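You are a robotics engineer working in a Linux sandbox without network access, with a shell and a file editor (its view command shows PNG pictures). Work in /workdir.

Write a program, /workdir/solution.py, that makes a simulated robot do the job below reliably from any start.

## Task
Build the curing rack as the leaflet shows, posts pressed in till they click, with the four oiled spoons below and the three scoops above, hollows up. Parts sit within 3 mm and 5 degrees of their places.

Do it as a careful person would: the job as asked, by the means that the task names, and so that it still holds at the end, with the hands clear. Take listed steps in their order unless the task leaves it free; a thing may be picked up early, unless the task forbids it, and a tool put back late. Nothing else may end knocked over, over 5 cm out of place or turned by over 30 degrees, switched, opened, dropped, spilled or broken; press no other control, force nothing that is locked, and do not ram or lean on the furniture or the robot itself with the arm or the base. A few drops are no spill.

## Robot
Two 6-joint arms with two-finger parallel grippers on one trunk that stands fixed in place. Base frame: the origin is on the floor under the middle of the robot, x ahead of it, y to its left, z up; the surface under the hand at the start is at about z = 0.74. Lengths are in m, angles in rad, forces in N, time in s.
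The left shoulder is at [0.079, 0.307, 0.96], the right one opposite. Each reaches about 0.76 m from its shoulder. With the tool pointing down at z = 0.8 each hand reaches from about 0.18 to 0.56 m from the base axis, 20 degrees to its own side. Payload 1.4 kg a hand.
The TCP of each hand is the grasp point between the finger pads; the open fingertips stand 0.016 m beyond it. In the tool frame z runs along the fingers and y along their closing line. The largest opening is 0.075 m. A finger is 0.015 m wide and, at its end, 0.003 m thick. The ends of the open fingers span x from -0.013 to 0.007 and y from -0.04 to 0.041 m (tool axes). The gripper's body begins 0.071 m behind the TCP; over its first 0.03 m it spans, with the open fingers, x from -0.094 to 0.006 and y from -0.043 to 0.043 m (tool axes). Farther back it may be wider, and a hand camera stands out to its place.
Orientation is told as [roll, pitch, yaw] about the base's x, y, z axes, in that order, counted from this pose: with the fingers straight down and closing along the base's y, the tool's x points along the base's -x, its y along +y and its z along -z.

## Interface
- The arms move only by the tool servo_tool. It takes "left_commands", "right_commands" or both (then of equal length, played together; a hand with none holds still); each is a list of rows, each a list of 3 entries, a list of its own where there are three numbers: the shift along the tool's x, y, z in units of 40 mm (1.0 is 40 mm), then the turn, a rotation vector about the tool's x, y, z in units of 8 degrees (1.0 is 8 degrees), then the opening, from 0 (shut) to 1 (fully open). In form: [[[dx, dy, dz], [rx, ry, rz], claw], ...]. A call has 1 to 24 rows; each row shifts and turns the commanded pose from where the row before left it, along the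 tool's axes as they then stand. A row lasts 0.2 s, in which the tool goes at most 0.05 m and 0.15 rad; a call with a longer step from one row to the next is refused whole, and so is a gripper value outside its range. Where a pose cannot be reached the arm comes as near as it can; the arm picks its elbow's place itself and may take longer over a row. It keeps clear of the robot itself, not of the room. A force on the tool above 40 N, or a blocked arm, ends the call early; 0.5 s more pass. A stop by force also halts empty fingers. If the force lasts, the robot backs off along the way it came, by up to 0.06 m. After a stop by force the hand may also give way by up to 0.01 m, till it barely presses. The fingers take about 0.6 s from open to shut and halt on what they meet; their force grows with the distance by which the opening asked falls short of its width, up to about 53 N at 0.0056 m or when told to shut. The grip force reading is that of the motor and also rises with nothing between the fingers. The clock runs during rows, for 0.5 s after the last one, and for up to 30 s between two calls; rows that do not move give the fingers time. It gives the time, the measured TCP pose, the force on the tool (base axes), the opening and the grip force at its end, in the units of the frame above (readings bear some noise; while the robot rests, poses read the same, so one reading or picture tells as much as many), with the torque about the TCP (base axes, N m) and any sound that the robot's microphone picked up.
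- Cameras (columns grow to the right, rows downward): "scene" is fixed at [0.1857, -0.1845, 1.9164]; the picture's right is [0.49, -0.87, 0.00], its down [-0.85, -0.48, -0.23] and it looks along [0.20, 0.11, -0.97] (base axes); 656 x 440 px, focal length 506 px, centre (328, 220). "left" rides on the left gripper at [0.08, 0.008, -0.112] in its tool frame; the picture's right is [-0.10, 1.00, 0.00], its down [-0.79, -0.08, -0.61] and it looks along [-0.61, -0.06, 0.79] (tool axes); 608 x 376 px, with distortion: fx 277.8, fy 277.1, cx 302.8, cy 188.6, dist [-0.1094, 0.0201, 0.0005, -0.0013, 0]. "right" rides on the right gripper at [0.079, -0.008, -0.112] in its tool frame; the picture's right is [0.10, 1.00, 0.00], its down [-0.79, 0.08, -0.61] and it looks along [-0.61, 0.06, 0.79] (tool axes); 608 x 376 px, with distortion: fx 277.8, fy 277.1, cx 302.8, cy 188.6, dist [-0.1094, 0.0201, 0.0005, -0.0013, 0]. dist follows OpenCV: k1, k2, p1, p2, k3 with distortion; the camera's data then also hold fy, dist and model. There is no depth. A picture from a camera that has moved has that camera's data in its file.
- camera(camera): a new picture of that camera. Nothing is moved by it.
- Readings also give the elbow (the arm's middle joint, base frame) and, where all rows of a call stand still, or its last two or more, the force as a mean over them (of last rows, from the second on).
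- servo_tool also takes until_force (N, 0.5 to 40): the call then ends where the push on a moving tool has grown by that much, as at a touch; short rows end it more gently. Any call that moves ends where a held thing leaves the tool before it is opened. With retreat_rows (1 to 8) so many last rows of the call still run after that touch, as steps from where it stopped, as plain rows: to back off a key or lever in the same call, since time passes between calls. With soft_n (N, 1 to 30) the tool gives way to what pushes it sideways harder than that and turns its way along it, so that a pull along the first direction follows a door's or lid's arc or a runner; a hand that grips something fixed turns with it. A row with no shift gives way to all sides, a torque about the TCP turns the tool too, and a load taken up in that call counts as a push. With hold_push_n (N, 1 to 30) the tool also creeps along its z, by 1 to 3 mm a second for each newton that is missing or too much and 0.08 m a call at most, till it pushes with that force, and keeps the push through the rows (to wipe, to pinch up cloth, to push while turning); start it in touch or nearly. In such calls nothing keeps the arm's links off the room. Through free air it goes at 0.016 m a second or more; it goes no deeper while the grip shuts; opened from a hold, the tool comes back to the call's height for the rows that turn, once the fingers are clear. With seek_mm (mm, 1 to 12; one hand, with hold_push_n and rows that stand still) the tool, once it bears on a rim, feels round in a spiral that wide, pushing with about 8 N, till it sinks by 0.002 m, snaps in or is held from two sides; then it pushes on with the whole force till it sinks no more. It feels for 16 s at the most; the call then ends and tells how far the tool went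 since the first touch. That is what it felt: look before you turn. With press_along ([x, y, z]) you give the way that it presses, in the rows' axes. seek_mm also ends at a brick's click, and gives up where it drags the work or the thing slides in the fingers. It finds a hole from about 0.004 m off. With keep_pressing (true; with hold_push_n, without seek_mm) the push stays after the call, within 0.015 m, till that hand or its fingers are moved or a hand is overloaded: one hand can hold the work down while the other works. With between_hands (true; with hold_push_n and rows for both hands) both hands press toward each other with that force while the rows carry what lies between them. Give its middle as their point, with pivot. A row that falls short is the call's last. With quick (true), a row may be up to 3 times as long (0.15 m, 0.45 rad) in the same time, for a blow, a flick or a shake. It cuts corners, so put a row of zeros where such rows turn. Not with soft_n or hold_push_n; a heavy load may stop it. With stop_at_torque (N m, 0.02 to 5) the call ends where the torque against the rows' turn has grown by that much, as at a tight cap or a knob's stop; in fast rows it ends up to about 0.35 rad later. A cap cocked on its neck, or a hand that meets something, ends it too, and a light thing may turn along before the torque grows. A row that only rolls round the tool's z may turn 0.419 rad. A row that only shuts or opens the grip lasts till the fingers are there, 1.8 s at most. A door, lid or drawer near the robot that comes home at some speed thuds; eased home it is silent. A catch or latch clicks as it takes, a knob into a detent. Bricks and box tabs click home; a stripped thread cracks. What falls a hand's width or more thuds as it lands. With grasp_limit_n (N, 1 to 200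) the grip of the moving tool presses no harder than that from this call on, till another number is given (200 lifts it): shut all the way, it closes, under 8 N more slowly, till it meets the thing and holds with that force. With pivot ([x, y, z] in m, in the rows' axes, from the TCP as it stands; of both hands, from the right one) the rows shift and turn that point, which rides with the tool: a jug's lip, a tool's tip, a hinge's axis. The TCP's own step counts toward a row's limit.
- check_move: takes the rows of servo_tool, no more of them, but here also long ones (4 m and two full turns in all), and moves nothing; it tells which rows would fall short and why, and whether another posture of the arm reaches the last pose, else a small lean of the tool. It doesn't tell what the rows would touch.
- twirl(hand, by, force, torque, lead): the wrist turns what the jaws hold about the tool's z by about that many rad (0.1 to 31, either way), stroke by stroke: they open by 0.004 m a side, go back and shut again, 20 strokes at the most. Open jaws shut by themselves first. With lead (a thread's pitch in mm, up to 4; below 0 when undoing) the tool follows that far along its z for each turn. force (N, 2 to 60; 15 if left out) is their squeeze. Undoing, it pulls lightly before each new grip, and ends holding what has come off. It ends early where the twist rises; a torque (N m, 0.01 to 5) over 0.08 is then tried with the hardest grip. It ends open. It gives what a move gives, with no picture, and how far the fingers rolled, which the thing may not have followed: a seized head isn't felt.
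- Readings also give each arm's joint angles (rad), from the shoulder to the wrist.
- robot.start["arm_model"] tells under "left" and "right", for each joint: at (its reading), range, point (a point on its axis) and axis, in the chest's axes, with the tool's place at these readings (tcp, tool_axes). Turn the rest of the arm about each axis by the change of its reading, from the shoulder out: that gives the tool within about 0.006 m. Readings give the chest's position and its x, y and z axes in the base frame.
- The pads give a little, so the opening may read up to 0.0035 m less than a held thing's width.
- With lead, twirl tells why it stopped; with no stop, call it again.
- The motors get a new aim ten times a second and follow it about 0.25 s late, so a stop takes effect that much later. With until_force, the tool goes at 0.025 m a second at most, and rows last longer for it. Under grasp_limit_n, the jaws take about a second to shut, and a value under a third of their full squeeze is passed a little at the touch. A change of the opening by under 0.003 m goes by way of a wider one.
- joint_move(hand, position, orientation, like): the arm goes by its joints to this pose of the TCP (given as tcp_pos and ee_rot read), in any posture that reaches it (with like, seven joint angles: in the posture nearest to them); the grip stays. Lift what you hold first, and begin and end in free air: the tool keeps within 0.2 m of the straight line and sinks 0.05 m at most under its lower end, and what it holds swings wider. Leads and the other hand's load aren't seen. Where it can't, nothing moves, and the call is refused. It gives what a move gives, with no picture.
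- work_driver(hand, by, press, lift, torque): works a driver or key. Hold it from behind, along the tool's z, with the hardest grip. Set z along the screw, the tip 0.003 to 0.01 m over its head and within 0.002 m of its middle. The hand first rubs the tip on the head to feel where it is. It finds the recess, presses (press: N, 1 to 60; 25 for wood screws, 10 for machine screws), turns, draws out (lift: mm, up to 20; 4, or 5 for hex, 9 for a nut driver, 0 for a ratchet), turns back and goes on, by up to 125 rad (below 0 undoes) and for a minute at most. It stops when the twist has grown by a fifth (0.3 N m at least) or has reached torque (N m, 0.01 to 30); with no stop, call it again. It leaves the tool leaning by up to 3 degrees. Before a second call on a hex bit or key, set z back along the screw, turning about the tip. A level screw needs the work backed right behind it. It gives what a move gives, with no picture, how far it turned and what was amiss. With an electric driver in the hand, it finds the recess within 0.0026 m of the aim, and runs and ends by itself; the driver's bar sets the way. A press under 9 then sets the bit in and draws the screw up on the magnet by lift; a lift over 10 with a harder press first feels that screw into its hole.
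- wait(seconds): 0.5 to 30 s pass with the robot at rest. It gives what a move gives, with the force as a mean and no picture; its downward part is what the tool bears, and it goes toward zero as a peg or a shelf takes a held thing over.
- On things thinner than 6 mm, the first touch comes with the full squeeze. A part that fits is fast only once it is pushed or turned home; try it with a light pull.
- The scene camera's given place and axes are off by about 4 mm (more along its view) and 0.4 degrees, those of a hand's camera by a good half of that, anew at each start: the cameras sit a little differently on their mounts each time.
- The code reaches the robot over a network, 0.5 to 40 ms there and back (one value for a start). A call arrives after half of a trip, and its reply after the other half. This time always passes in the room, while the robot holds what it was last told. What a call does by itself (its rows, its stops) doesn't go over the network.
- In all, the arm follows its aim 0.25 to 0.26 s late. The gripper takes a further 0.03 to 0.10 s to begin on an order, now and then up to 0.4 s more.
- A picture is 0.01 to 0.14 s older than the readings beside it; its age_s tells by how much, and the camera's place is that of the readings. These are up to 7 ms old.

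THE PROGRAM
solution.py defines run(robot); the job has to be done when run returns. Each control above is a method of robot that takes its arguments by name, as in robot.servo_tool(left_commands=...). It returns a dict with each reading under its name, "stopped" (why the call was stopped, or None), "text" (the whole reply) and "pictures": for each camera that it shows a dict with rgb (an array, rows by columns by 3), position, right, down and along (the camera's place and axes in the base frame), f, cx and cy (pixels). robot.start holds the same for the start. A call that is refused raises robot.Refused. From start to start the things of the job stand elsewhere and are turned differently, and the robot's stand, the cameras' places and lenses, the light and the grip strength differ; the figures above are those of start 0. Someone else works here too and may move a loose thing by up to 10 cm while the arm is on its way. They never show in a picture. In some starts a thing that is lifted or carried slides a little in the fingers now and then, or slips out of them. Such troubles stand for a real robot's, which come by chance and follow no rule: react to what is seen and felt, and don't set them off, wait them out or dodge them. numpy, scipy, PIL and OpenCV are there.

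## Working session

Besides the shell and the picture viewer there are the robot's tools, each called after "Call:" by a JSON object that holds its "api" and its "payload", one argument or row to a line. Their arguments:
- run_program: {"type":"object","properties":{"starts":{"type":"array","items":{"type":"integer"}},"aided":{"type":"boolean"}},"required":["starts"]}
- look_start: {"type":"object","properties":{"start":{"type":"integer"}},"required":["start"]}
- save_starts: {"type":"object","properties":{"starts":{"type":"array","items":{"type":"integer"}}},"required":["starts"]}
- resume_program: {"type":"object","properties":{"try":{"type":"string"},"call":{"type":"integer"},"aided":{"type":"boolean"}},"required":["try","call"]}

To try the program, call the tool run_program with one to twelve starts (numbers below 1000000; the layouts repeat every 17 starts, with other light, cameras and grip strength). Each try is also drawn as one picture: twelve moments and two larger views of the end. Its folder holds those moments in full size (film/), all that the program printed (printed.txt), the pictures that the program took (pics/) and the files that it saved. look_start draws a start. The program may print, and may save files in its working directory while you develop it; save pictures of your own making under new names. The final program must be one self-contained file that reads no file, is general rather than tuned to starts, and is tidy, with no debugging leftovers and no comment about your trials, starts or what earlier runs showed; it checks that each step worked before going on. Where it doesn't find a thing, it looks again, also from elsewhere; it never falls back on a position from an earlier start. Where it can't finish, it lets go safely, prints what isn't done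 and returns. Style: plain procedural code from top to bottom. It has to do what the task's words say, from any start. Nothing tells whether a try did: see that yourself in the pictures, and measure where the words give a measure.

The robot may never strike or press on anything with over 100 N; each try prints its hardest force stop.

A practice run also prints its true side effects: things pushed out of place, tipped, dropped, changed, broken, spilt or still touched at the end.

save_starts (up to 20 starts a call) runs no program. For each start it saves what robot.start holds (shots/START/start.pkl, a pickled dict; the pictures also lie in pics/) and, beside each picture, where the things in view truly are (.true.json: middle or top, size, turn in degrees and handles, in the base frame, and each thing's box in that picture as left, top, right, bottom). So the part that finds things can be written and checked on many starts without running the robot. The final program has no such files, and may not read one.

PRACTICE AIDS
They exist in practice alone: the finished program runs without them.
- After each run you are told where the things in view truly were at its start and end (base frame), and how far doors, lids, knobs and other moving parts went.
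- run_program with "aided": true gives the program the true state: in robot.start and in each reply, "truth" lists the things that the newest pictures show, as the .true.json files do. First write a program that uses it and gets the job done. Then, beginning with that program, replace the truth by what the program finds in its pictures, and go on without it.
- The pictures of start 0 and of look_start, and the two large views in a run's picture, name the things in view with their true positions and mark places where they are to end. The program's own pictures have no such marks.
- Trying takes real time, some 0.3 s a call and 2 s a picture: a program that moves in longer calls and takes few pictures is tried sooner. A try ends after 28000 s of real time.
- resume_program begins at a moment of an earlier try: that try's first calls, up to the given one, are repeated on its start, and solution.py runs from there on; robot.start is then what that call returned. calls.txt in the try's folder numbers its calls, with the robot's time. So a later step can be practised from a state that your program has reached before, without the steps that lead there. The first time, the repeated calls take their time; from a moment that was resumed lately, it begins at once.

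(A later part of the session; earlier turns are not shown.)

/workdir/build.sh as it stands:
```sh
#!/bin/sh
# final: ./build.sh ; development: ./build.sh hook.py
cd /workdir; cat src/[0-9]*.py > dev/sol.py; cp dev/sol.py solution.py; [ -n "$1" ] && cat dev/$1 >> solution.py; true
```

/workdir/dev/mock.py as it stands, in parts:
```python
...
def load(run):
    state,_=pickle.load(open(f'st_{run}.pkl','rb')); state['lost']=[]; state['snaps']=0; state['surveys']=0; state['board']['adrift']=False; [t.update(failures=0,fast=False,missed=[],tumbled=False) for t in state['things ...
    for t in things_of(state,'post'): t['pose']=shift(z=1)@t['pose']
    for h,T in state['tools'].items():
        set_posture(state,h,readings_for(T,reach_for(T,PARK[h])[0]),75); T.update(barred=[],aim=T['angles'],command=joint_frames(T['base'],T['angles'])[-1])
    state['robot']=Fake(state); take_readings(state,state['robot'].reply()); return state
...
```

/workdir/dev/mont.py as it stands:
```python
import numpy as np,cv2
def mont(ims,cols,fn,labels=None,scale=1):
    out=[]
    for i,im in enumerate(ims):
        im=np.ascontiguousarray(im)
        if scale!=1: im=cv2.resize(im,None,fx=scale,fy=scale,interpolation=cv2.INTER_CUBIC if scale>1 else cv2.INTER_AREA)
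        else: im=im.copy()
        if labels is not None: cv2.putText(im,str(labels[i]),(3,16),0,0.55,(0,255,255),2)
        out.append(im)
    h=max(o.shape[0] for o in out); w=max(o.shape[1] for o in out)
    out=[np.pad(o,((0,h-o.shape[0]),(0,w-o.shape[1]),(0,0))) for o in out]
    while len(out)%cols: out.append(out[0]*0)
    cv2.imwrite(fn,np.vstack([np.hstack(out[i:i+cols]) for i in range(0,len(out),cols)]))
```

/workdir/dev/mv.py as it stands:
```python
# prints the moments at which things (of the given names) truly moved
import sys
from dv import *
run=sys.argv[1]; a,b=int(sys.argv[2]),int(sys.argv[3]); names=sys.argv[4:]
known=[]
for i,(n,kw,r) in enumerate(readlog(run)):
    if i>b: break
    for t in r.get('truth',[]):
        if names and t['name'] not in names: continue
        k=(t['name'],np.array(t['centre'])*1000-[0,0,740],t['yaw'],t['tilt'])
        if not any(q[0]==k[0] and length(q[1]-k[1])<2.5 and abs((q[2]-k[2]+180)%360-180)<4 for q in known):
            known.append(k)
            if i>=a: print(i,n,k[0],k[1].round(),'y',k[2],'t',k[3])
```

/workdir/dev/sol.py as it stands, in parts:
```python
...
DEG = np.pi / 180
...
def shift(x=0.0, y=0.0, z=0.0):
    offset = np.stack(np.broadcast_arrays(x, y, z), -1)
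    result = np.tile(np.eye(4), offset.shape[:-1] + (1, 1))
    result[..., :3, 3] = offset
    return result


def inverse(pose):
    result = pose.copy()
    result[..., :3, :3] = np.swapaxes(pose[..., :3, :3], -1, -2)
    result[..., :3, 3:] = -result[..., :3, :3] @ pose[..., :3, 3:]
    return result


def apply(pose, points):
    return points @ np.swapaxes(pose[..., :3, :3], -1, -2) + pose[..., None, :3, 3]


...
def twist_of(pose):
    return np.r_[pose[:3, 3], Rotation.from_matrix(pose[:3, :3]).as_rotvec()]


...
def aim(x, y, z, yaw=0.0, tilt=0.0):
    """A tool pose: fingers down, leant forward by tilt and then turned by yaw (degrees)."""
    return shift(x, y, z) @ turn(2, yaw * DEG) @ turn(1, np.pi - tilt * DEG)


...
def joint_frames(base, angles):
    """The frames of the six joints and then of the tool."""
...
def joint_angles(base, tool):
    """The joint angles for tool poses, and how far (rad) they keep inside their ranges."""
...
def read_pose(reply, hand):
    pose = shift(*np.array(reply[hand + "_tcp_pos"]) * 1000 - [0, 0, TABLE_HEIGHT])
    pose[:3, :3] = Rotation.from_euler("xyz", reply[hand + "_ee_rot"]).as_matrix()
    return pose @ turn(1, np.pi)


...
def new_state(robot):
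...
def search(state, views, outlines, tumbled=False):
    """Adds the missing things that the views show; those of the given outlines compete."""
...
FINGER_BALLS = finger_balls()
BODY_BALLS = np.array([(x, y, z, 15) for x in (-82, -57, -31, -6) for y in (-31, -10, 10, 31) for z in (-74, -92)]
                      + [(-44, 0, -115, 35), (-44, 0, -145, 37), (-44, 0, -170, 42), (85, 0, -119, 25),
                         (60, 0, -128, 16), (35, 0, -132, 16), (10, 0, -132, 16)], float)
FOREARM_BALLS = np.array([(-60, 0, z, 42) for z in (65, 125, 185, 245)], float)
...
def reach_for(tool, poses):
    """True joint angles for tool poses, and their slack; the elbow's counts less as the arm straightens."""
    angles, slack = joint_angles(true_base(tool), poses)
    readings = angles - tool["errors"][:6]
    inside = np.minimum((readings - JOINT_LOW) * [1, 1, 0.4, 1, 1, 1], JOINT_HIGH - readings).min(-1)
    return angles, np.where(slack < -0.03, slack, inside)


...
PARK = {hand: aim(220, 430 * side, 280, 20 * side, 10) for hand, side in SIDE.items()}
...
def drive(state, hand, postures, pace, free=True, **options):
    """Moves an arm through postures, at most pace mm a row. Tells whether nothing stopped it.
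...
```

View /workdir/v/a.png

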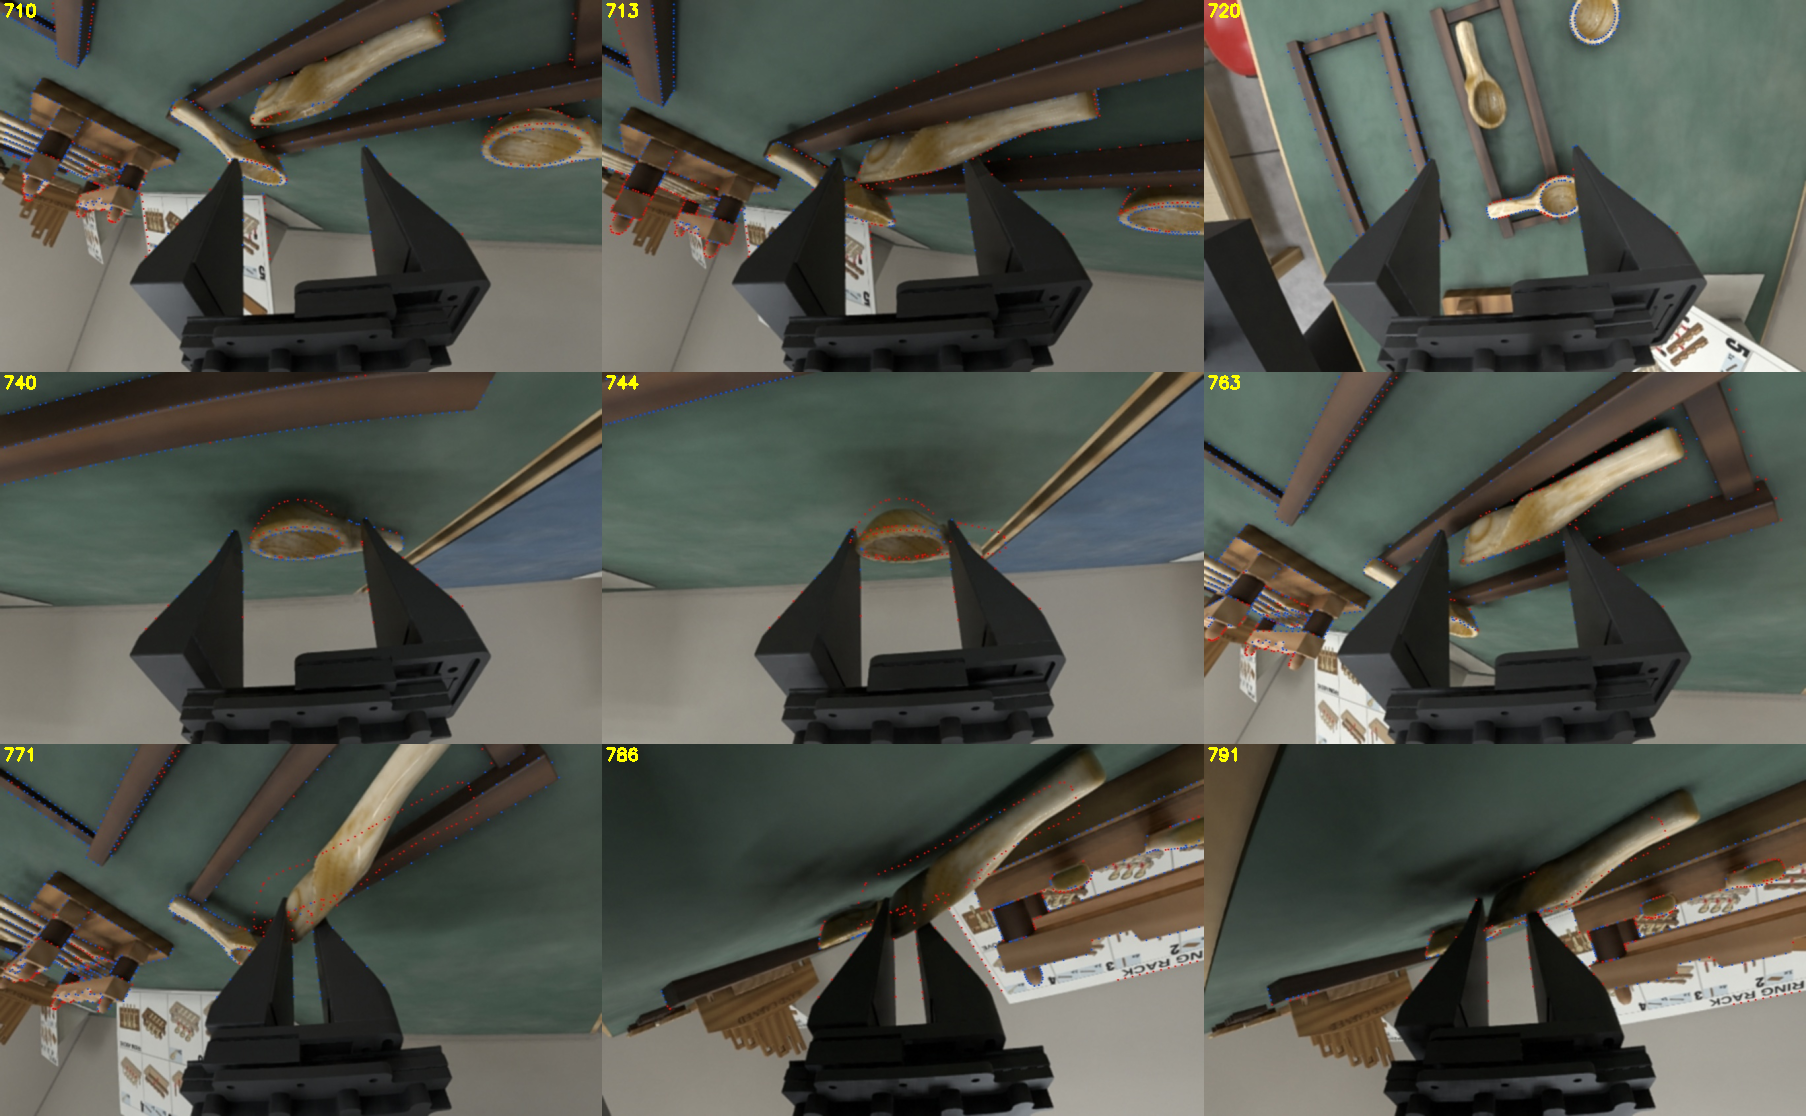

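```bash
cd /workdir/dev; python mv.py 016_start83 0 712 'oiled scoop' 'scoop rest'; cat ../runs/016_start83/printed.txt | tail -5; grep -h -B3 -A3 "robot's body" ../runs/016_start77/trace.txt ../runs/010_start60/trace.txt | cut -c1-200 | head -60
```

```text
0 start oiled scoop [595. 625.  10.] y -123.0 t 0
0 start oiled scoop [492. 519.  14.] y -90.0 t 35
0 start oiled scoop [509. 410.  24.] y -1.0 t 0
Not in place: scoop, scoop, scoop.
cpu 356 calls 806 looks 197
[549 861s]   travel right [253.7  71.3  55.6] True err [-1.  -1.5  0.8]
[550 861s]   look right tool [-0.8  0.3 -0.6 -0.1 -0.  -0.1] spacer [ 0.2  0.1 -0.1  0.   0.   0. ]
[551 863s]     slide [253.8  71.4  50.5] err [ 1.  -0.4 -0.4] [ 0.  -0.2  0.2] F [-3.4 -4.   1.7]
[552 864s]    TEXT right hand out of reach, approached as far as the arm can: row 2 (row 2: the arm would meet the robot's body; short by 0.008 m and 0.0 rad)
[552 864s]     slide [253.8  71.4  18.7] err [ 1.4 -0.8 29.7] [ 0.  -0.2  0.2] F [-0.8  0.6  3.4]
[553 866s]     slide [255.2  70.6  51.4] err [-0.7  1.2 -2.4] [ 0.1 -0.  -0.2] F [-2.  -4.1 -0.1]
[554 868s]     slide [255.2  70.6  89.4] err [ 0.7  1.2 -3.9] [-0.2 -0.  -0.2] F [ 1.   1.5 -4.4]
--
[560 884s]   travel left [253.2  70.6  55.5] True err [-2.1  2.8  5.5]
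[561 884s]   look left tool [-0.3 -0.4 -1.  -0.   0.1  0.1] spacer [ 0.2 -0.2  0.   0.   0.   0.1]
[562 886s]     slide [253.5  70.4  50.5] err [ 3.8 -2.4 -1.6] [-1.   0.7  0.6] F [-0.1  0.2  3.6]
[563 887s]    TEXT left hand out of reach, approached as far as the arm can: row 3 (row 3: the arm would meet the robot's body; short by 0.004 m and 0.0 rad)
[563 887s]     slide [253.4  70.5  17.9] err [ 4.2 -2.  13.9] [-1.2  0.9  0.5] F [1.  0.9 2.7]
[564 889s]     slide [257.6  68.5  34.8] err [ 0.2 -0.  -2.7] [ 0.  0. -0.] F [ 2.1 -1.9 -3.2]
[565 891s]     slide [257.6  68.5  72.9] err [ 0.9  0.7 -3.7] [ 0.2 -0.  -0.2] F [-0.5 -0.3 -3.6]
--
[568 904s]   travel left [220. 430. 280.] True err [-1.  -1.5  0. ]
[571 912s]   travel right [255.5  74.1  55.4] True err [-1.6  0.5  3.9]
[572 912s]   look right tool [-0.9  0.3 -0.1 -0.1 -0.1 -0.1] spacer [ 0.1  0.  -0.   0.   0.  -0.1]
[573 914s]    TEXT right hand out of reach, approached as far as the arm can: row 2 (row 2: the arm would meet the robot's body; short by 0.005 m and 0.0 rad)
[573 914s]     slide [255.4  73.9  50.4] err [-2.4  0.9  8.9] [-0.2 -0.2 -0.5] F [-1.6 -0.5  3.3]
[574 914s]    TEXT right hand out of reach, approached as far as the arm can: row 1 (row 1: the arm would meet the robot's body; short by 0.004 m and 0.0 rad)
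[574 914s]     slide [253.9  72.1  19.4] err [-0.9  2.7 39.9] [-0.2 -0.2 -0.5] F [-1.3 -0.3  1.4]
[575 916s]     slide [253.   74.8  62.3] err [ 1.  -0.4 -2.6] [-0. -0.  0.] F [-3.6 -5.2 -1.4]
[576 918s]     slide [253.   74.8 100.3] err [ 1.6  1.  -5.1] [-0.2  0.  -0. ] F [-0.2  1.2 -3. ]
--
[576 918s]   leans [0.5 0.2] 0
[576 918s] PLAN spacer [122. -39.  40.] left at [253.6  70.5  20.8] tilt 3 pinch [ 0.  0. 13.] w 29.4 cost 46.8 skew 3 roll -3
[579 931s]   travel right [ 220. -430.  280.] True err [-0.7 -0.1  0.6]
[582 939s]    TEXT left hand out of reach, approached as far as the arm can: row 3 (row 3: the arm would meet the robot's body; short by 0.003 m and 0.0 rad)
[582 939s]   travel left [254.4  68.8  55.5] False err [-0.3 -0.4  5.7]
[582 939s]  pick False
[582 939s]   leans [0.5 0.2] 0
--
[705 1146s]   look right tool [-0.2 -0.1  0.2  0.1 -0.   0.2] post [-0.  -0.   0.1  0.1  0.1  0. ]
[705 1146s]  straighten None
[705 1146s] PLAN scoop handle comb [  0. -39.  66.] right at [ 195.7 -371.4   19.8] tilt 11 pinch [ 0.  0. 10.] w 29.1 cost 4.8 skew 8 roll -8
[706 1157s]    TEXT right hand out of reach, approached as far as the arm can: row 16 (row 16: the arm would meet the robot's body; short by 0.007 m and 0.0 rad)
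[706 1157s]   travel right [ 200.2 -370.9   51.9] False err [ 4.5  1.2 22.7]
[706 1157s]  pick False
[706 1157s]   leans [0.7 0.4] [1.3 0.7] 0
--
[432 727s]   travel right [254.6  70.1  55.6] True err [0.6 1.  1.6]
[433 727s]   look right tool [ 0.5  0.5 -1.   0.  -0.   0.2] spacer [ 0.   0.2 -0.1  0.   0.   0.1]
[434 729s]     slide [254.6  70.3  50.5] err [0.3 0.8 2.2] [-0.4  0.1 -0.1] F [-0.7 -0.8  2.3]
[435 730s]    TEXT right hand out of reach, approached as far as the arm can: row 2 (row 2: the arm would meet the robot's body; short by 0.008 m and 0.0 rad)
[435 730s]     slide [254.6  70.3  18.7] err [-0.7  0.3 31.1] [-0.7  0.2 -0. ] F [-0.3 -2.1  2.5]
[436 730s]   look right tool [ 0.7  0.2  0.1 -0.  -0.1  0.1] spacer [ 0.   0.1 -0.1  0.   0.   0. ]
[437 733s]     slide [254.5  70.2  52.5] err [ 0.2  1.9 34.8] [-0.5 -0.  -0.1] F [-1.4 -3.9 -1.6]
--
[440 740s]   travel right [254.7  70.4  55.5] True err [-1.1 -1.   0.3]
[441 740s]   look right tool [ 0.1  0.3 -0.5 -0.  -0.   0.1] spacer [ 0.   0.1 -0.   0.   0.   0.1]
[442 742s]     slide [254.7  70.5  50.4] err [-1.1 -1.6 -1.5] [-0.4 -0.1  0.2] F [-1.6 -4.2  1.9]
[443 743s]    TEXT right hand out of reach, approached as far as the arm can: row 1 (row 1: the arm would meet the robot's body; short by 0.004 m and 0.0 rad)
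[443 743s]     slide [254.7  70.5  18.6] err [-1.  -1.7 30.2] [-0.4 -0.1  0.3] F [-1.5 -3.8  2.1]
[444 743s]   look right tool [-0.2 -0.2  0.1  0.  -0.  -0.1] spacer [ 0.   0.  -0.   0.   0.   0.1]
[445 746s]     slide [253.6  69.   51.7] err [ 0.   0.1 31.7] [0. 0. 0.] F [ 0.9  0.1 -2.4]
--
[448 752s]   travel right [254.8  70.5  55.4] True err [0.2 0.5 1.6]
[449 752s]   look right tool [-0.3  0.  -0.5 -0.   0.  -0.1] spacer [ 0.   0.1 -0.   0.   0.   0. ]
```

```bash
cd /workdir; python -c "
import pickle
s=pickle.load(open('shots/0/start.pkl','rb'))
print(s.keys()); print(s['text'][:3000] if 'text' in s else ''); print(s['arm_model'])"
```

```text
dict_keys(['stopped', 'text', 'time', 'left_tcp_pos', 'left_ee_rot', 'left_wrist_force', 'left_ft_torque', 'left_gripper_width', 'left_grasp_force', 'left_joint angles', 'left_elbow', 'right_tcp_pos', 'right_ee_rot', 'right_wrist_force', 'right_ft_torque', 'right_gripper_width', 'right_grasp_force', 'right_joint angles', 'right_elbow', 'chest position', 'chest axes', 'pictures', 'arm_model'])
time: 0.0
left_tcp_pos: [0.2914, 0.4087, 0.9577]
left_ee_rot: [0.007, 0.012, 0.009]
left_wrist_force: [0.1, -0.3, -0.8]
left_ft_torque: [-0.02, 0.0, 0.01]
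left_gripper_width: 0.075
left_grasp_force: 0.0
left_joint angles: [-0.374, 0.103, 0.0, 1.808, 1.239, 1.581, -0.365]
left_elbow: [0.1061, 0.3152, 1.2202]
right_tcp_pos: [0.3062, -0.2499, 0.9915]
right_ee_rot: [0.007, -0.006, 0.007]
right_wrist_force: [-0.4, -0.1, -0.1]
right_ft_torque: [-0.01, -0.02, 0.01]
right_gripper_width: 0.0748
right_grasp_force: 0.0
right_joint angles: [0.168, 0.08, 0.0, 1.695, 1.36, 1.564, 0.162]
right_elbow: [0.1026, -0.293, 1.2251]
chest position: [0.0, 0.0, 0.9599]
chest axes: [[1.0, -0.0004, 0.0], [0.0004, 1.0, 0.0], [0.0, 0.0, 1.0]]
{'left': {'at': [-0.37263, 0.10297, 0.0, 1.80816, 1.23866, 1.58109, -0.36425], 'range': [[-2.58309, 3.01942], [-1.53589, 2.05949], [0.0, 0.0], [0.03491, 3.05433], [-1.53589, 1.53589], [0.03491, 3.10669], [-2.05949, 2.05949]], 'point': [[0.06, 0.3, -0.0409], [0.0786, 0.3073, 0.0], [0.0786, 0.3073, 0.0], [0.1039, 0.3171, 0.2626], [0.3376, 0.4085, 0.2374], [0.3739, 0.4227, 0.1631], [0.3367, 0.4086, 0.1281]], 'axis': [[0.0, 0.0, -1.0], [-0.3641, 0.9314, 0.0], [0.0, 0.0, 0.0], [-0.3641, 0.9314, 0.0], [-0.3641, 0.9314, 0.0], [0.9313, 0.3641, -0.0082], [0.0114, -0.0066, 0.9999]], 'slides': [False, False, False, False, False, False, False], 'tcp': [0.2912, 0.4091, -0.0024], 'tool_axes': [[-0.9999, -0.0084, 0.0114], [-0.0084, 0.9999, 0.0067], [-0.0114, 0.0066, -0.9999]]}, 'right': {'at': [0.16842, 0.08046, 0.0, 1.69524, 1.35979, 1.56382, 0.16144], 'range': [[-2.58309, 3.01942], [-1.53589, 2.05949], [0.0, 0.0], [0.03491, 3.05433], [-1.53589, 1.53589], [0.03491, 3.10669], [-2.05949, 2.05949]], 'point': [[0.06, -0.3, -0.0409], [0.0797, -0.2966, 0.0], [0.0797, -0.2966, 0.0], [0.1006, -0.2931, 0.2631], [0.3491, -0.2508, 0.272], [0.3885, -0.2442, 0.1983], [0.3498, -0.2505, 0.1627]], 'axis': [[0.0, 0.0, 1.0], [-0.1676, 0.9859, 0.0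], [0.0, 0.0, 0.0], [-0.1676, 0.9859, 0.0], [-0.1676, 0.9859, 0.0], [-0.9858, -0.1675, -0.006], [0.0048, 0.0079, -1.0]], 'slides': [False, False, False, False, False, False, False], 'tcp': [0.3064, -0.2498, 0.0315], 'tool_axes': [[-1.0, -0.0068, -0.0048], [-0.0069, 0.9999, 0.0078], [0.0048, 0.0079, -1.0]]}}
```

View /workdir/runs/016_start83/film.png

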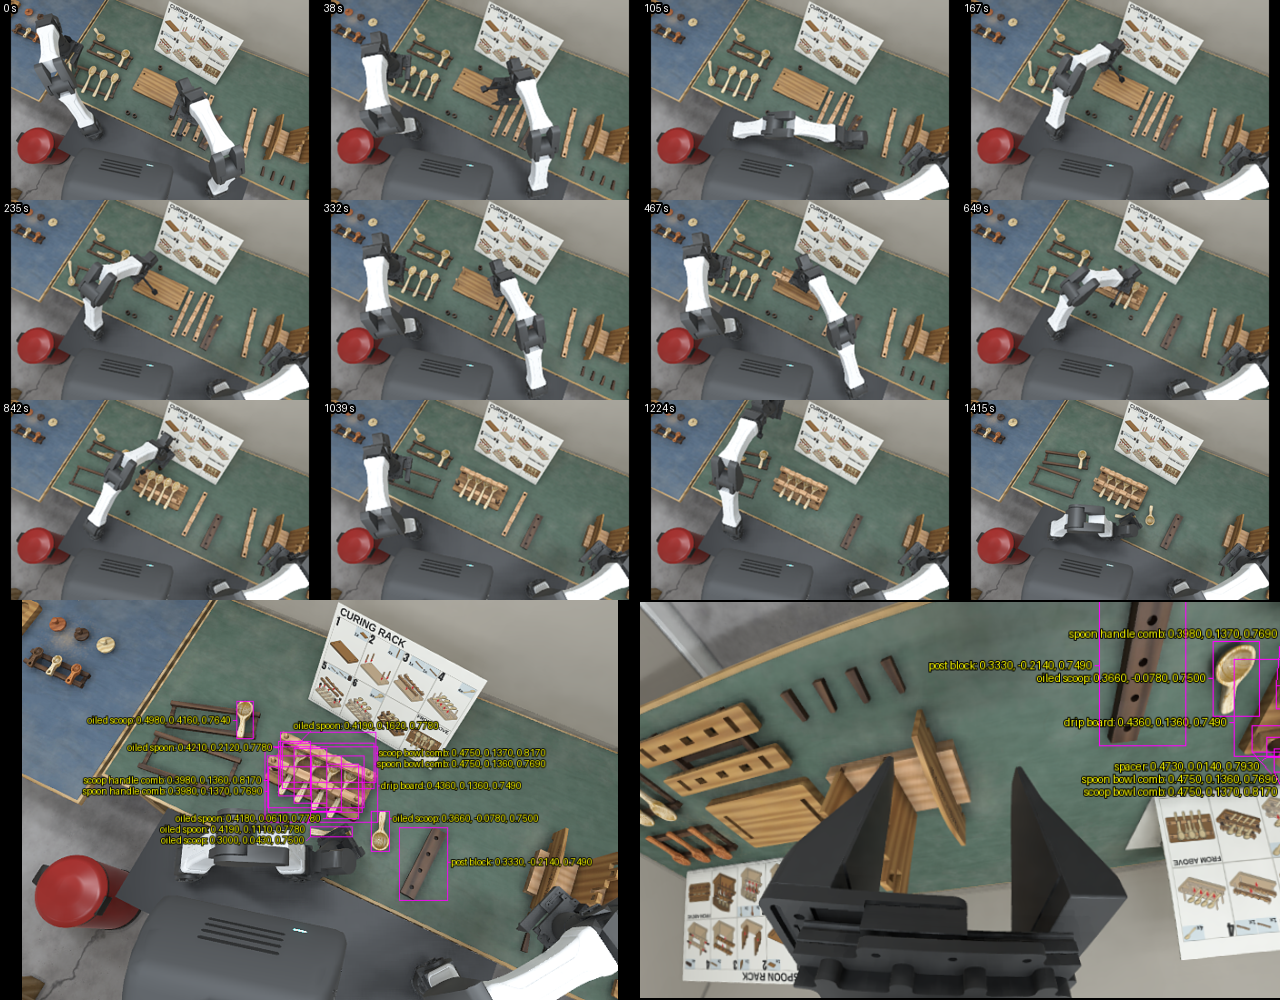

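```bash
cd /workdir; cat > dev/probe_body.py <<'EOF'


import pickle
def run(robot):
    state = new_state(robot)
    for hand, tool in state["tools"].items():
        drive(state, hand, [reach_for(tool, PARK[hand])[0]], 45)
    hand = "left"; tool = state["tools"][hand]
    drive(state, hand, [reach_for(tool, aim(380, 250, 260, 0, 10))[0]], 45)
    here = read_pose(state["reply"], hand)
    rng = np.random.default_rng(1); out = []
    while len(out) < 420:
        y = rng.uniform(-120, 620); z = rng.choice([10, 20, 40, 70, 110, 150, 200, 250])
        yaw = np.arctan2(y - 300, 200) / DEG + rng.uniform(-100, 100); tilt = rng.uniform(-20, 50)
        a = aim(380, y, z, yaw, tilt); b = aim(60, y, z, yaw, tilt)
        line = np.array([shift(x=-k) @ a for k in np.arange(0, 321, 5.)])
        ok = np.logical_and.accumulate(joint_angles(tool["base"], line)[1] > 0.03)
        if ok.sum() < 22: continue
        b = line[ok.sum() - 1]
        rows = []
        for p, q in ((tool["command"], a), (a, b)):
            s = twist_of(inverse(p) @ q); rows.append([list(s[:3] / 40), list(s[3:] / (8 * DEG)), 1.0])
        try: r = robot.check_move(left_commands=rows)
        except robot.Refused as e: print(e); continue
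        out.append((a, b, r["text"]))
        if len(out) < 4: print(r["text"])
    pickle.dump((tool["base"], out), open("body.pkl", "wb"))
EOF
./build.sh probe_body.py
```

```text
(no output)
```

Call:
{"api": "run_program", "payload": {
  "starts": [0],
  "aided": true
}}

```text
start 0: the program ran to its end; ended at 21 s after 423 calls; force stops 0; side effects: none; picture: runs/017_start0/film.png
truly, at the start (base frame, m): drip board middle [0.487, -0.06, 0.749], turned -93.0 degrees; spacer middle [0.269, -0.098, 0.753], turned 81.0 degrees; spacer middle [0.599, 0.026, 0.753], turned -175.0 degrees; spacer middle [0.264, -0.38, 0.753], turned -153.0 degrees; spacer middle [0.362, 0.068, 0.753], turned 31.0 degrees; spoon handle comb middle [0.426, -0.603, 0.751], turned 179.0 degrees; spoon bowl comb middle [0.323, -0.102, 0.751], turned 87.0 degrees; oiled spoon middle [0.372, 0.439, 0.746], turned -3.0 degrees; oiled spoon middle [0.381, 0.303, 0.76], turned 30.0 degrees; oiled spoon middle [0.387, 0.214, 0.76], turned 9.0 degrees; oiled spoon middle [0.369, 0.127, 0.759], turned -1.0 degrees; scoop handle comb middle [0.521, -0.305, 0.751], turned -13.0 degrees; scoop bowl comb middle [0.434, -0.406, 0.751], turned 0.0 degrees; oiled scoop middle [0.616, 0.366, 0.764], turned 22.0 degrees; oiled scoop middle [0.676, 0.237, 0.76], turned 177.0 degrees; oiled scoop middle [0.611, 0.161, 0.764], turned -5.0 degrees
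truly, at the end (base frame, m): drip board middle [0.487, -0.06, 0.749], turned -93.0 degrees; spacer middle [0.269, -0.098, 0.753], turned 81.0 degrees; spacer middle [0.599, 0.026, 0.753], turned -175.0 degrees; spacer middle [0.264, -0.38, 0.753], turned -153.0 degrees; spacer middle [0.362, 0.068, 0.753], turned 31.0 degrees; spoon handle comb middle [0.426, -0.603, 0.751], turned 179.0 degrees; spoon bowl comb middle [0.323, -0.102, 0.751], turned 87.0 degrees; oiled spoon middle [0.372, 0.439, 0.746], turned -3.0 degrees; oiled spoon middle [0.381, 0.303, 0.76], turned 30.0 degrees; oiled spoon middle [0.387, 0.214, 0.76], turned 9.0 degrees; oiled spoon middle [0.369, 0.127, 0.759], turned -1.0 degrees; scoop handle comb middle [0.521, -0.305, 0.751], turned -13.0 degrees; scoop bowl comb middle [0.434, -0.406, 0.751], turned 0.0 degrees; oiled scoop middle [0.616, 0.366, 0.764], turned 22.0 degrees; oiled scoop middle [0.676, 0.237, 0.76], turned 177.0 degrees; oiled scoop middle [0.611, 0.161, 0.764], turned -5.0 degrees
left hand would fall short: row 2 (row 2: the arm would meet the robot's body; short by 0.013 m and 0.0 rad; no clear posture reaches the last pose from here; it does with the tool turned by [0.175, 0.157, -0.14] rad about the base axes)
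every row is in reach
left hand would fall short: row 2 (row 2: the arm would meet the robot's body; short by 0.084 m and 0.0 rad; no clear posture reaches the last pose from here)
```

```bash
cd /workdir/dev; cat > body.py <<'EOF'
from dv import *
import re
base,out=pickle.load(open('/workdir/runs/017_start0/body.pkl','rb'))
D=[]
for a,b,t in out:
    if 'every row' in t: D.append((a,b,None)); continue
    m=re.search(r"row 2: ([^;]*); short by ([\d.]+) m",t)
    if 'row 1' in t or not m: print('skip',t[:150]); continue
    if 'body' not in m[1]: print('other',m[1]); continue
    D.append((a,b,shift(x=1000*float(m[2]))@b))
pickle.dump((base,D),open('/workdir/dev/bodyD.pkl','wb'))
def balls(P):
    q=joint_angles(base,P)[0]; F=joint_frames(base,q)
    g=[(F[6]@shift(y=s*37.5),FINGER_BALLS*[1,s,1,1]) for s in(1,-1)]+[(F[6],BODY_BALLS),(F[2],FOREARM_BALLS)]
    return np.vstack([np.c_[apply(f,b[:,:3]),b[:,3]] for f,b in g]),F
H=[d for d in D if d[2] is not None]; print(len(D),len(H))
for a,b,c in sorted(H,key=lambda d:(d[2][2,3],d[2][1,3]))[::3]:
    B,F=balls(c); i=np.argmin(B[:,0]-B[:,3]); 
    print(c[:3,3].round(),'tilt',round(np.arccos(-c[2,2])/DEG),'rear ball',(B[i,:3]-[B[i,3],0,0]).round(),i-2*len(FINGER_BALLS),'wrist',F[3][:3,3].round(),F[4][:3,3].round())
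EOF
python body.py
```

```text
420 281
[318. -96.  10.] tilt 35 rear ball [155. -92.  59.] 35 wrist [248. -73. 242.] [258. -94. 171.]
[294. -74.  10.] tilt 40 rear ball [139.  67. 392.] 39 wrist [214.   5. 226.] [234. -34. 166.]
[231. -51.  10.] tilt 2 rear ball [144.   2. 132.] 35 wrist [269. -84. 249.] [268. -83. 175.]
[227. -22.  10.] tilt 1 rear ball [147.  38. 393.] 39 wrist [238. -61. 251.] [238. -62. 177.]
[274.  29.  10.] tilt 5 rear ball [154.  32. 121.] 35 wrist [300.  31. 253.] [303.  28. 180.]
[319.  91.  10.] tilt 40 rear ball [153.  86.  47.] 35 wrist [223. 115. 231.] [246.  89. 166.]
[265. 100.  10.] tilt 15 rear ball [158.  76. 396.] 39 wrist [240.  11. 233.] [234.  21. 160.]
[268. 126.  10.] tilt 6 rear ball [154. 161. 120.] 35 wrist [288. 120. 253.] [294. 115. 180.]
[289. 162.  10.] tilt 10 rear ball [160. 169. 112.] 35 wrist [293. 166. 255.] [303. 161. 181.]
[230. 194.  10.] tilt 12 rear ball [143. 218. 429.] 39 wrist [222. 194. 255.] [233. 187. 182.]
[224. 234.  10.] tilt 4 rear ball [168. 206.  68.] -1 wrist [249. 180. 247.] [245. 182. 173.]
[228. 275.  10.] tilt 9 rear ball [167. 296.  66.] -50 wrist [242. 346. 241.] [238. 345. 167.]
[230. 322.  10.] tilt 1 rear ball [154. 350. 427.] 39 wrist [231. 363. 251.] [232. 363. 177.]
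[231. 356.  10.] tilt 6 rear ball [162. 398. 420.] 39 wrist [235. 420. 244.] [231. 417. 171.]
[299. 419.  10.] tilt 46 rear ball [130. 429.  31.] 35 wrist [176. 397. 216.] [210. 425. 157.]
[ 75. 487.  10.] tilt 7 rear ball [ -3. 560.  59.] -55 wrist [ 64. 557. 244.] [ 64. 548. 170.]
[289. -32.  20.] tilt 42 rear ball [135. 101. 403.] 39 wrist [204.  55. 231.] [228.  15. 174.]
[196.  12.  20.] tilt 6 rear ball [109.  47. 148.] 35 wrist [253. -25. 254.] [250. -19. 181.]
[178.  39.  20.] tilt 11 rear ball [ 94.  53. 153.] 35 wrist [256.  13. 248.] [251.  22. 175.]
[254.  60.  20.] tilt 14 rear ball [152. 139. 116.] 35 wrist [246.  71. 264.] [257.  57. 192.]
[239.  82.  20.] tilt 50 rear ball [139. 208. 217.] 42 wrist [181. 208. 217.] [220. 178. 161.]
[235. 122.  20.] tilt 29 rear ball [129. 208. 430.] 39 wrist [204. 180. 255.] [226. 162. 187.]
[235. 148.  20.] tilt 30 rear ball [129. 229. 430.] 39 wrist [203. 208. 254.] [227. 193. 186.]
[231. 196.  20.] tilt 48 rear ball [167. 199. 117.] -6 wrist [264. 286. 238.] [252. 287. 165.]
[167. 216.  20.] tilt 13 rear ball [ 86. 219. 155.] 35 wrist [262. 206. 244.] [248. 213. 172.]
[168. 248.  20.] tilt 19 rear ball [103. 254. 160.] 35 wrist [286. 226. 232.] [263. 233. 162.]
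[233. 275.  20.] tilt 26 rear ball [147. 306. 436.] 39 wrist [238. 309. 263.] [235. 309. 189.]
[256. 328.  20.] tilt 5 rear ball [152. 275. 130.] 35 wrist [273. 343. 263.] [279. 344. 190.]
[187. 388.  20.] tilt 19 rear ball [126. 408. 160.] 35 wrist [289. 344. 235.] [270. 340. 163.]
[230. 433.  20.] tilt 22 rear ball [139. 377. 436.] 39 wrist [226. 405. 264.] [235. 411. 191.]
[189. 463.  20.] tilt 18 rear ball [ 49. 440. 107.] 35 wrist [169. 447. 264.] [180. 461. 192.]
[281. 473.  20.] tilt 12 rear ball [156. 435. 120.] 35 wrist [279. 468. 264.] [290. 477. 192.]
[157. 487.  20.] tilt 25 rear ball [ 84. 520. 105.] -55 wrist [152. 439. 260.] [164. 458. 189.]
[147. 511.  20.] tilt 17 rear ball [ 78. 530. 158.] 35 wrist [235. 482. 240.] [230. 476. 167.]
[250. -86.  40.] tilt 19 rear ball [149.  50. 413.] 39 wrist [249. -61. 284.] [256. -74. 212.]
[241.  -8.  40.] tilt 25 rear ball [148. 113. 432.] 39 wrist [246.  33. 281.] [255.  20. 209.]
[278.   5.  40.] tilt 20 rear ball [159. -71. 122.] 35 wrist [267.  -7. 285.] [265.  -5. 211.]
[272.  38.  40.] tilt 15 rear ball [146.  50. 405.] 39 wrist [238. -48. 262.] [232. -37. 189.]
[224.  77.  40.] tilt 19 rear ball [164.  56. 398.] 39 wrist [261. -35. 253.] [249. -16. 183.]
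[184. 116.  40.] tilt 6 rear ball [ 63. 107. 150.] 35 wrist [208. 121. 284.] [211. 118. 210.]
[262. 146.  40.] tilt 6 rear ball [145. 180. 444.] 39 wrist [247. 124. 284.] [249. 123. 210.]
[258. 152.  40.] tilt 11 rear ball [145. 195. 446.] 39 wrist [250. 143. 285.] [253. 140. 212.]
[323. 166.  40.] tilt 44 rear ball [134. 215. 425.] 39 wrist [201. 197. 248.] [239. 170. 190.]
[240. 259.  40.] tilt 42 rear ball [ 99. 316. 438.] 39 wrist [191. 326. 266.] [207. 329. 193.]
[262. 328.  40.] tilt 22 rear ball [118. 305. 448.] 39 wrist [231. 309. 282.] [249. 310. 211.]
[218. 367.  40.] tilt 13 rear ball [103. 333. 449.] 39 wrist [215. 360. 285.] [223. 363. 212.]
[231. 412.  40.] tilt 35 rear ball [156. 342. 442.] 39 wrist [263. 362. 276.] [256. 360. 202.]
[323. 437.  40.] tilt 41 rear ball [136. 378. 428.] 39 wrist [209. 398. 252.] [248. 424. 194.]
[221. 477.  40.] tilt 39 rear ball [ 58. 505.  78.] 35 wrist [145. 479. 269.] [151. 492. 196.]
[321. -82.  70.] tilt 37 rear ball [145.  52. 422.] 39 wrist [247. -66. 300.] [256. -85. 229.]
[272. -61.  70.] tilt 36 rear ball [119. 111. 440.] 39 wrist [208.  22. 290.] [228. -16. 230.]
[230. -18.  70.] tilt 17 rear ball [120. 111. 450.] 39 wrist [217.   9. 313.] [228. -10. 242.]
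[229.  34.  70.] tilt 19 rear ball [116. 153. 458.] 39 wrist [217.  65. 313.] [229.  48. 242.]
[198.  44.  70.] tilt 15 rear ball [132.  11. 207.] 35 wrist [266.  96. 294.] [264.  97. 220.]
[242.  66.  70.] tilt 19 rear ball [143.  59. 418.] 39 wrist [240. -48. 284.] [230. -30. 213.]
[237. 116.  70.] tilt 33 rear ball [ 83. 246. 455.] 39 wrist [192. 190. 298.] [219. 167. 233.]
[225. 149.  70.] tilt 19 rear ball [ 96. 235. 463.] 39 wrist [215. 171. 314.] [226. 162. 241.]
[228. 174.  70.] tilt 10 rear ball [102. 229. 464.] 39 wrist [222. 164. 315.] [228. 158. 241.]
[199. 238.  70.] tilt 16 rear ball [138. 206. 208.] 35 wrist [282. 297. 289.] [266. 297. 217.]
[238. 280.  70.] tilt 35 rear ball [ 60. 309. 455.] 39 wrist [199. 329. 305.] [212. 332. 232.]
[230. 316.  70.] tilt 27 rear ball [105. 327. 462.] 39 wrist [241. 356. 311.] [230. 353. 238.]
[217. 341.  70.] tilt 12 rear ball [132. 282. 455.] 39 wrist [258. 268. 297.] [250. 270. 223.]
[220. 371.  70.] tilt 4 rear ball [103. 346. 463.] 39 wrist [233. 394. 313.] [237. 397. 239.]
[182. 413.  70.] tilt 5 rear ball [ 85. 431. 196.] 35 wrist [242. 401. 306.] [238. 398. 232.]
[177. 426.  70.] tilt 20 rear ball [113. 426. 211.] 35 wrist [294. 436. 282.] [275. 425. 211.]
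[208. -91. 110.] tilt 49 rear ball [134. 121. 453.] 39 wrist [240.  21. 317.] [258.  -8. 252.]
[179. -51. 110.] tilt 4 rear ball [ 63. -36. 223.] 35 wrist [211. -54. 353.] [212. -57. 279.]
[209.  28. 110.] tilt 20 rear ball [104. 158. 477.] 39 wrist [214.  45. 355.] [218.  39. 281.]
[199. 101. 110.] tilt 10 rear ball [ 85. 207. 481.] 39 wrist [202. 103. 354.] [210.  93. 281.]
[213. 177. 110.] tilt 39 rear ball [ -9. 311. 449.] 39 wrist [160. 258. 332.] [192. 245. 267.]
[207. 225. 110.] tilt 27 rear ball [ 46. 277. 474.] 39 wrist [191. 193. 352.] [188. 195. 278.]
[209. 282. 110.] tilt 10 rear ball [ 29. 298. 470.] 39 wrist [207. 271. 355.] [215. 270. 282.]
[211. 306. 110.] tilt 12 rear ball [ 30. 301. 471.] 39 wrist [210. 314. 356.] [210. 314. 282.]
[212. 378. 110.] tilt 16 rear ball [ 57. 321. 477.] 39 wrist [216. 384. 356.] [211. 381. 282.]
[210. 407. 110.] tilt 37 rear ball [-42. 272. 432.] 39 wrist [134. 335. 330.] [172. 353. 269.]
[134. 452. 110.] tilt 1 rear ball [ 49. 375. 479.] 39 wrist [140. 493. 351.] [140. 493. 277.]
[161. 477. 110.] tilt 11 rear ball [ 34. 449. 211.] 35 wrist [167. 471. 355.] [172. 480. 282.]
[ 82.  13. 150.] tilt 10 rear ball [-13.  22. 221.] -6 wrist [ 70.  13. 395.] [ 70.   6. 321.]
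[160. 109. 150.] tilt 46 rear ball [-25. 377. 427.] 39 wrist [ 96. 235. 349.] [122. 189. 297.]
[132. 191. 150.] tilt 9 rear ball [ 50. 241. 489.] 39 wrist [161. 115. 380.] [155. 125. 307.]
[195. 213. 150.] tilt 48 rear ball [-119.  315.  390.] 39 wrist [ 99. 296. 354.] [142. 291. 294.]
[272. 248. 150.] tilt 35 rear ball [-23. 311. 459.] 39 wrist [171. 271. 371.] [213. 260. 311.]
[184. 269. 150.] tilt 23 rear ball [-54. 329. 450.] 39 wrist [146. 265. 392.] [163. 258. 320.]
[197. 309. 150.] tilt 17 rear ball [-12. 297. 473.] 39 wrist [192. 314. 396.] [195. 314. 322.]
[190. 341. 150.] tilt 36 rear ball [ 14. 296. 476.] 39 wrist [166. 403. 383.] [158. 395. 310.]
[133. 400. 150.] tilt 12 rear ball [ 37. 357. 487.] 39 wrist [124. 491. 375.] [119. 478. 303.]
[189. 158. 200.] tilt 27 rear ball [-17. 337. 480.] 39 wrist [144. 210. 435.] [167. 186. 368.]
[164. 238. 200.] tilt 12 rear ball [-35. 328. 480.] 39 wrist [164. 246. 445.] [171. 242. 372.]
[226. 276. 200.] tilt 18 rear ball [-21. 305. 487.] 39 wrist [194. 282. 442.] [217. 279. 372.]
[147. 306. 200.] tilt 4 rear ball [ -9. 304. 489.] 39 wrist [203. 281. 436.] [198. 282. 362.]
[172. 331. 200.] tilt 18 rear ball [ 27. 297. 493.] 39 wrist [223. 241. 417.] [208. 246. 345.]
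[141. 389. 200.] tilt 30 rear ball [-21. 206. 455.] 39 wrist [ 90. 372. 438.] [ 96. 388. 366.]
[ 66. 474. 200.] tilt 43 rear ball [-24. 206. 445.] 39 wrist [ 91. 368. 415.] [106. 402. 351.]
[ 75. 133. 250.] tilt 50 rear ball [-47. 437. 421.] 39 wrist [ 71. 276. 445.] [ 93. 230. 391.]
```

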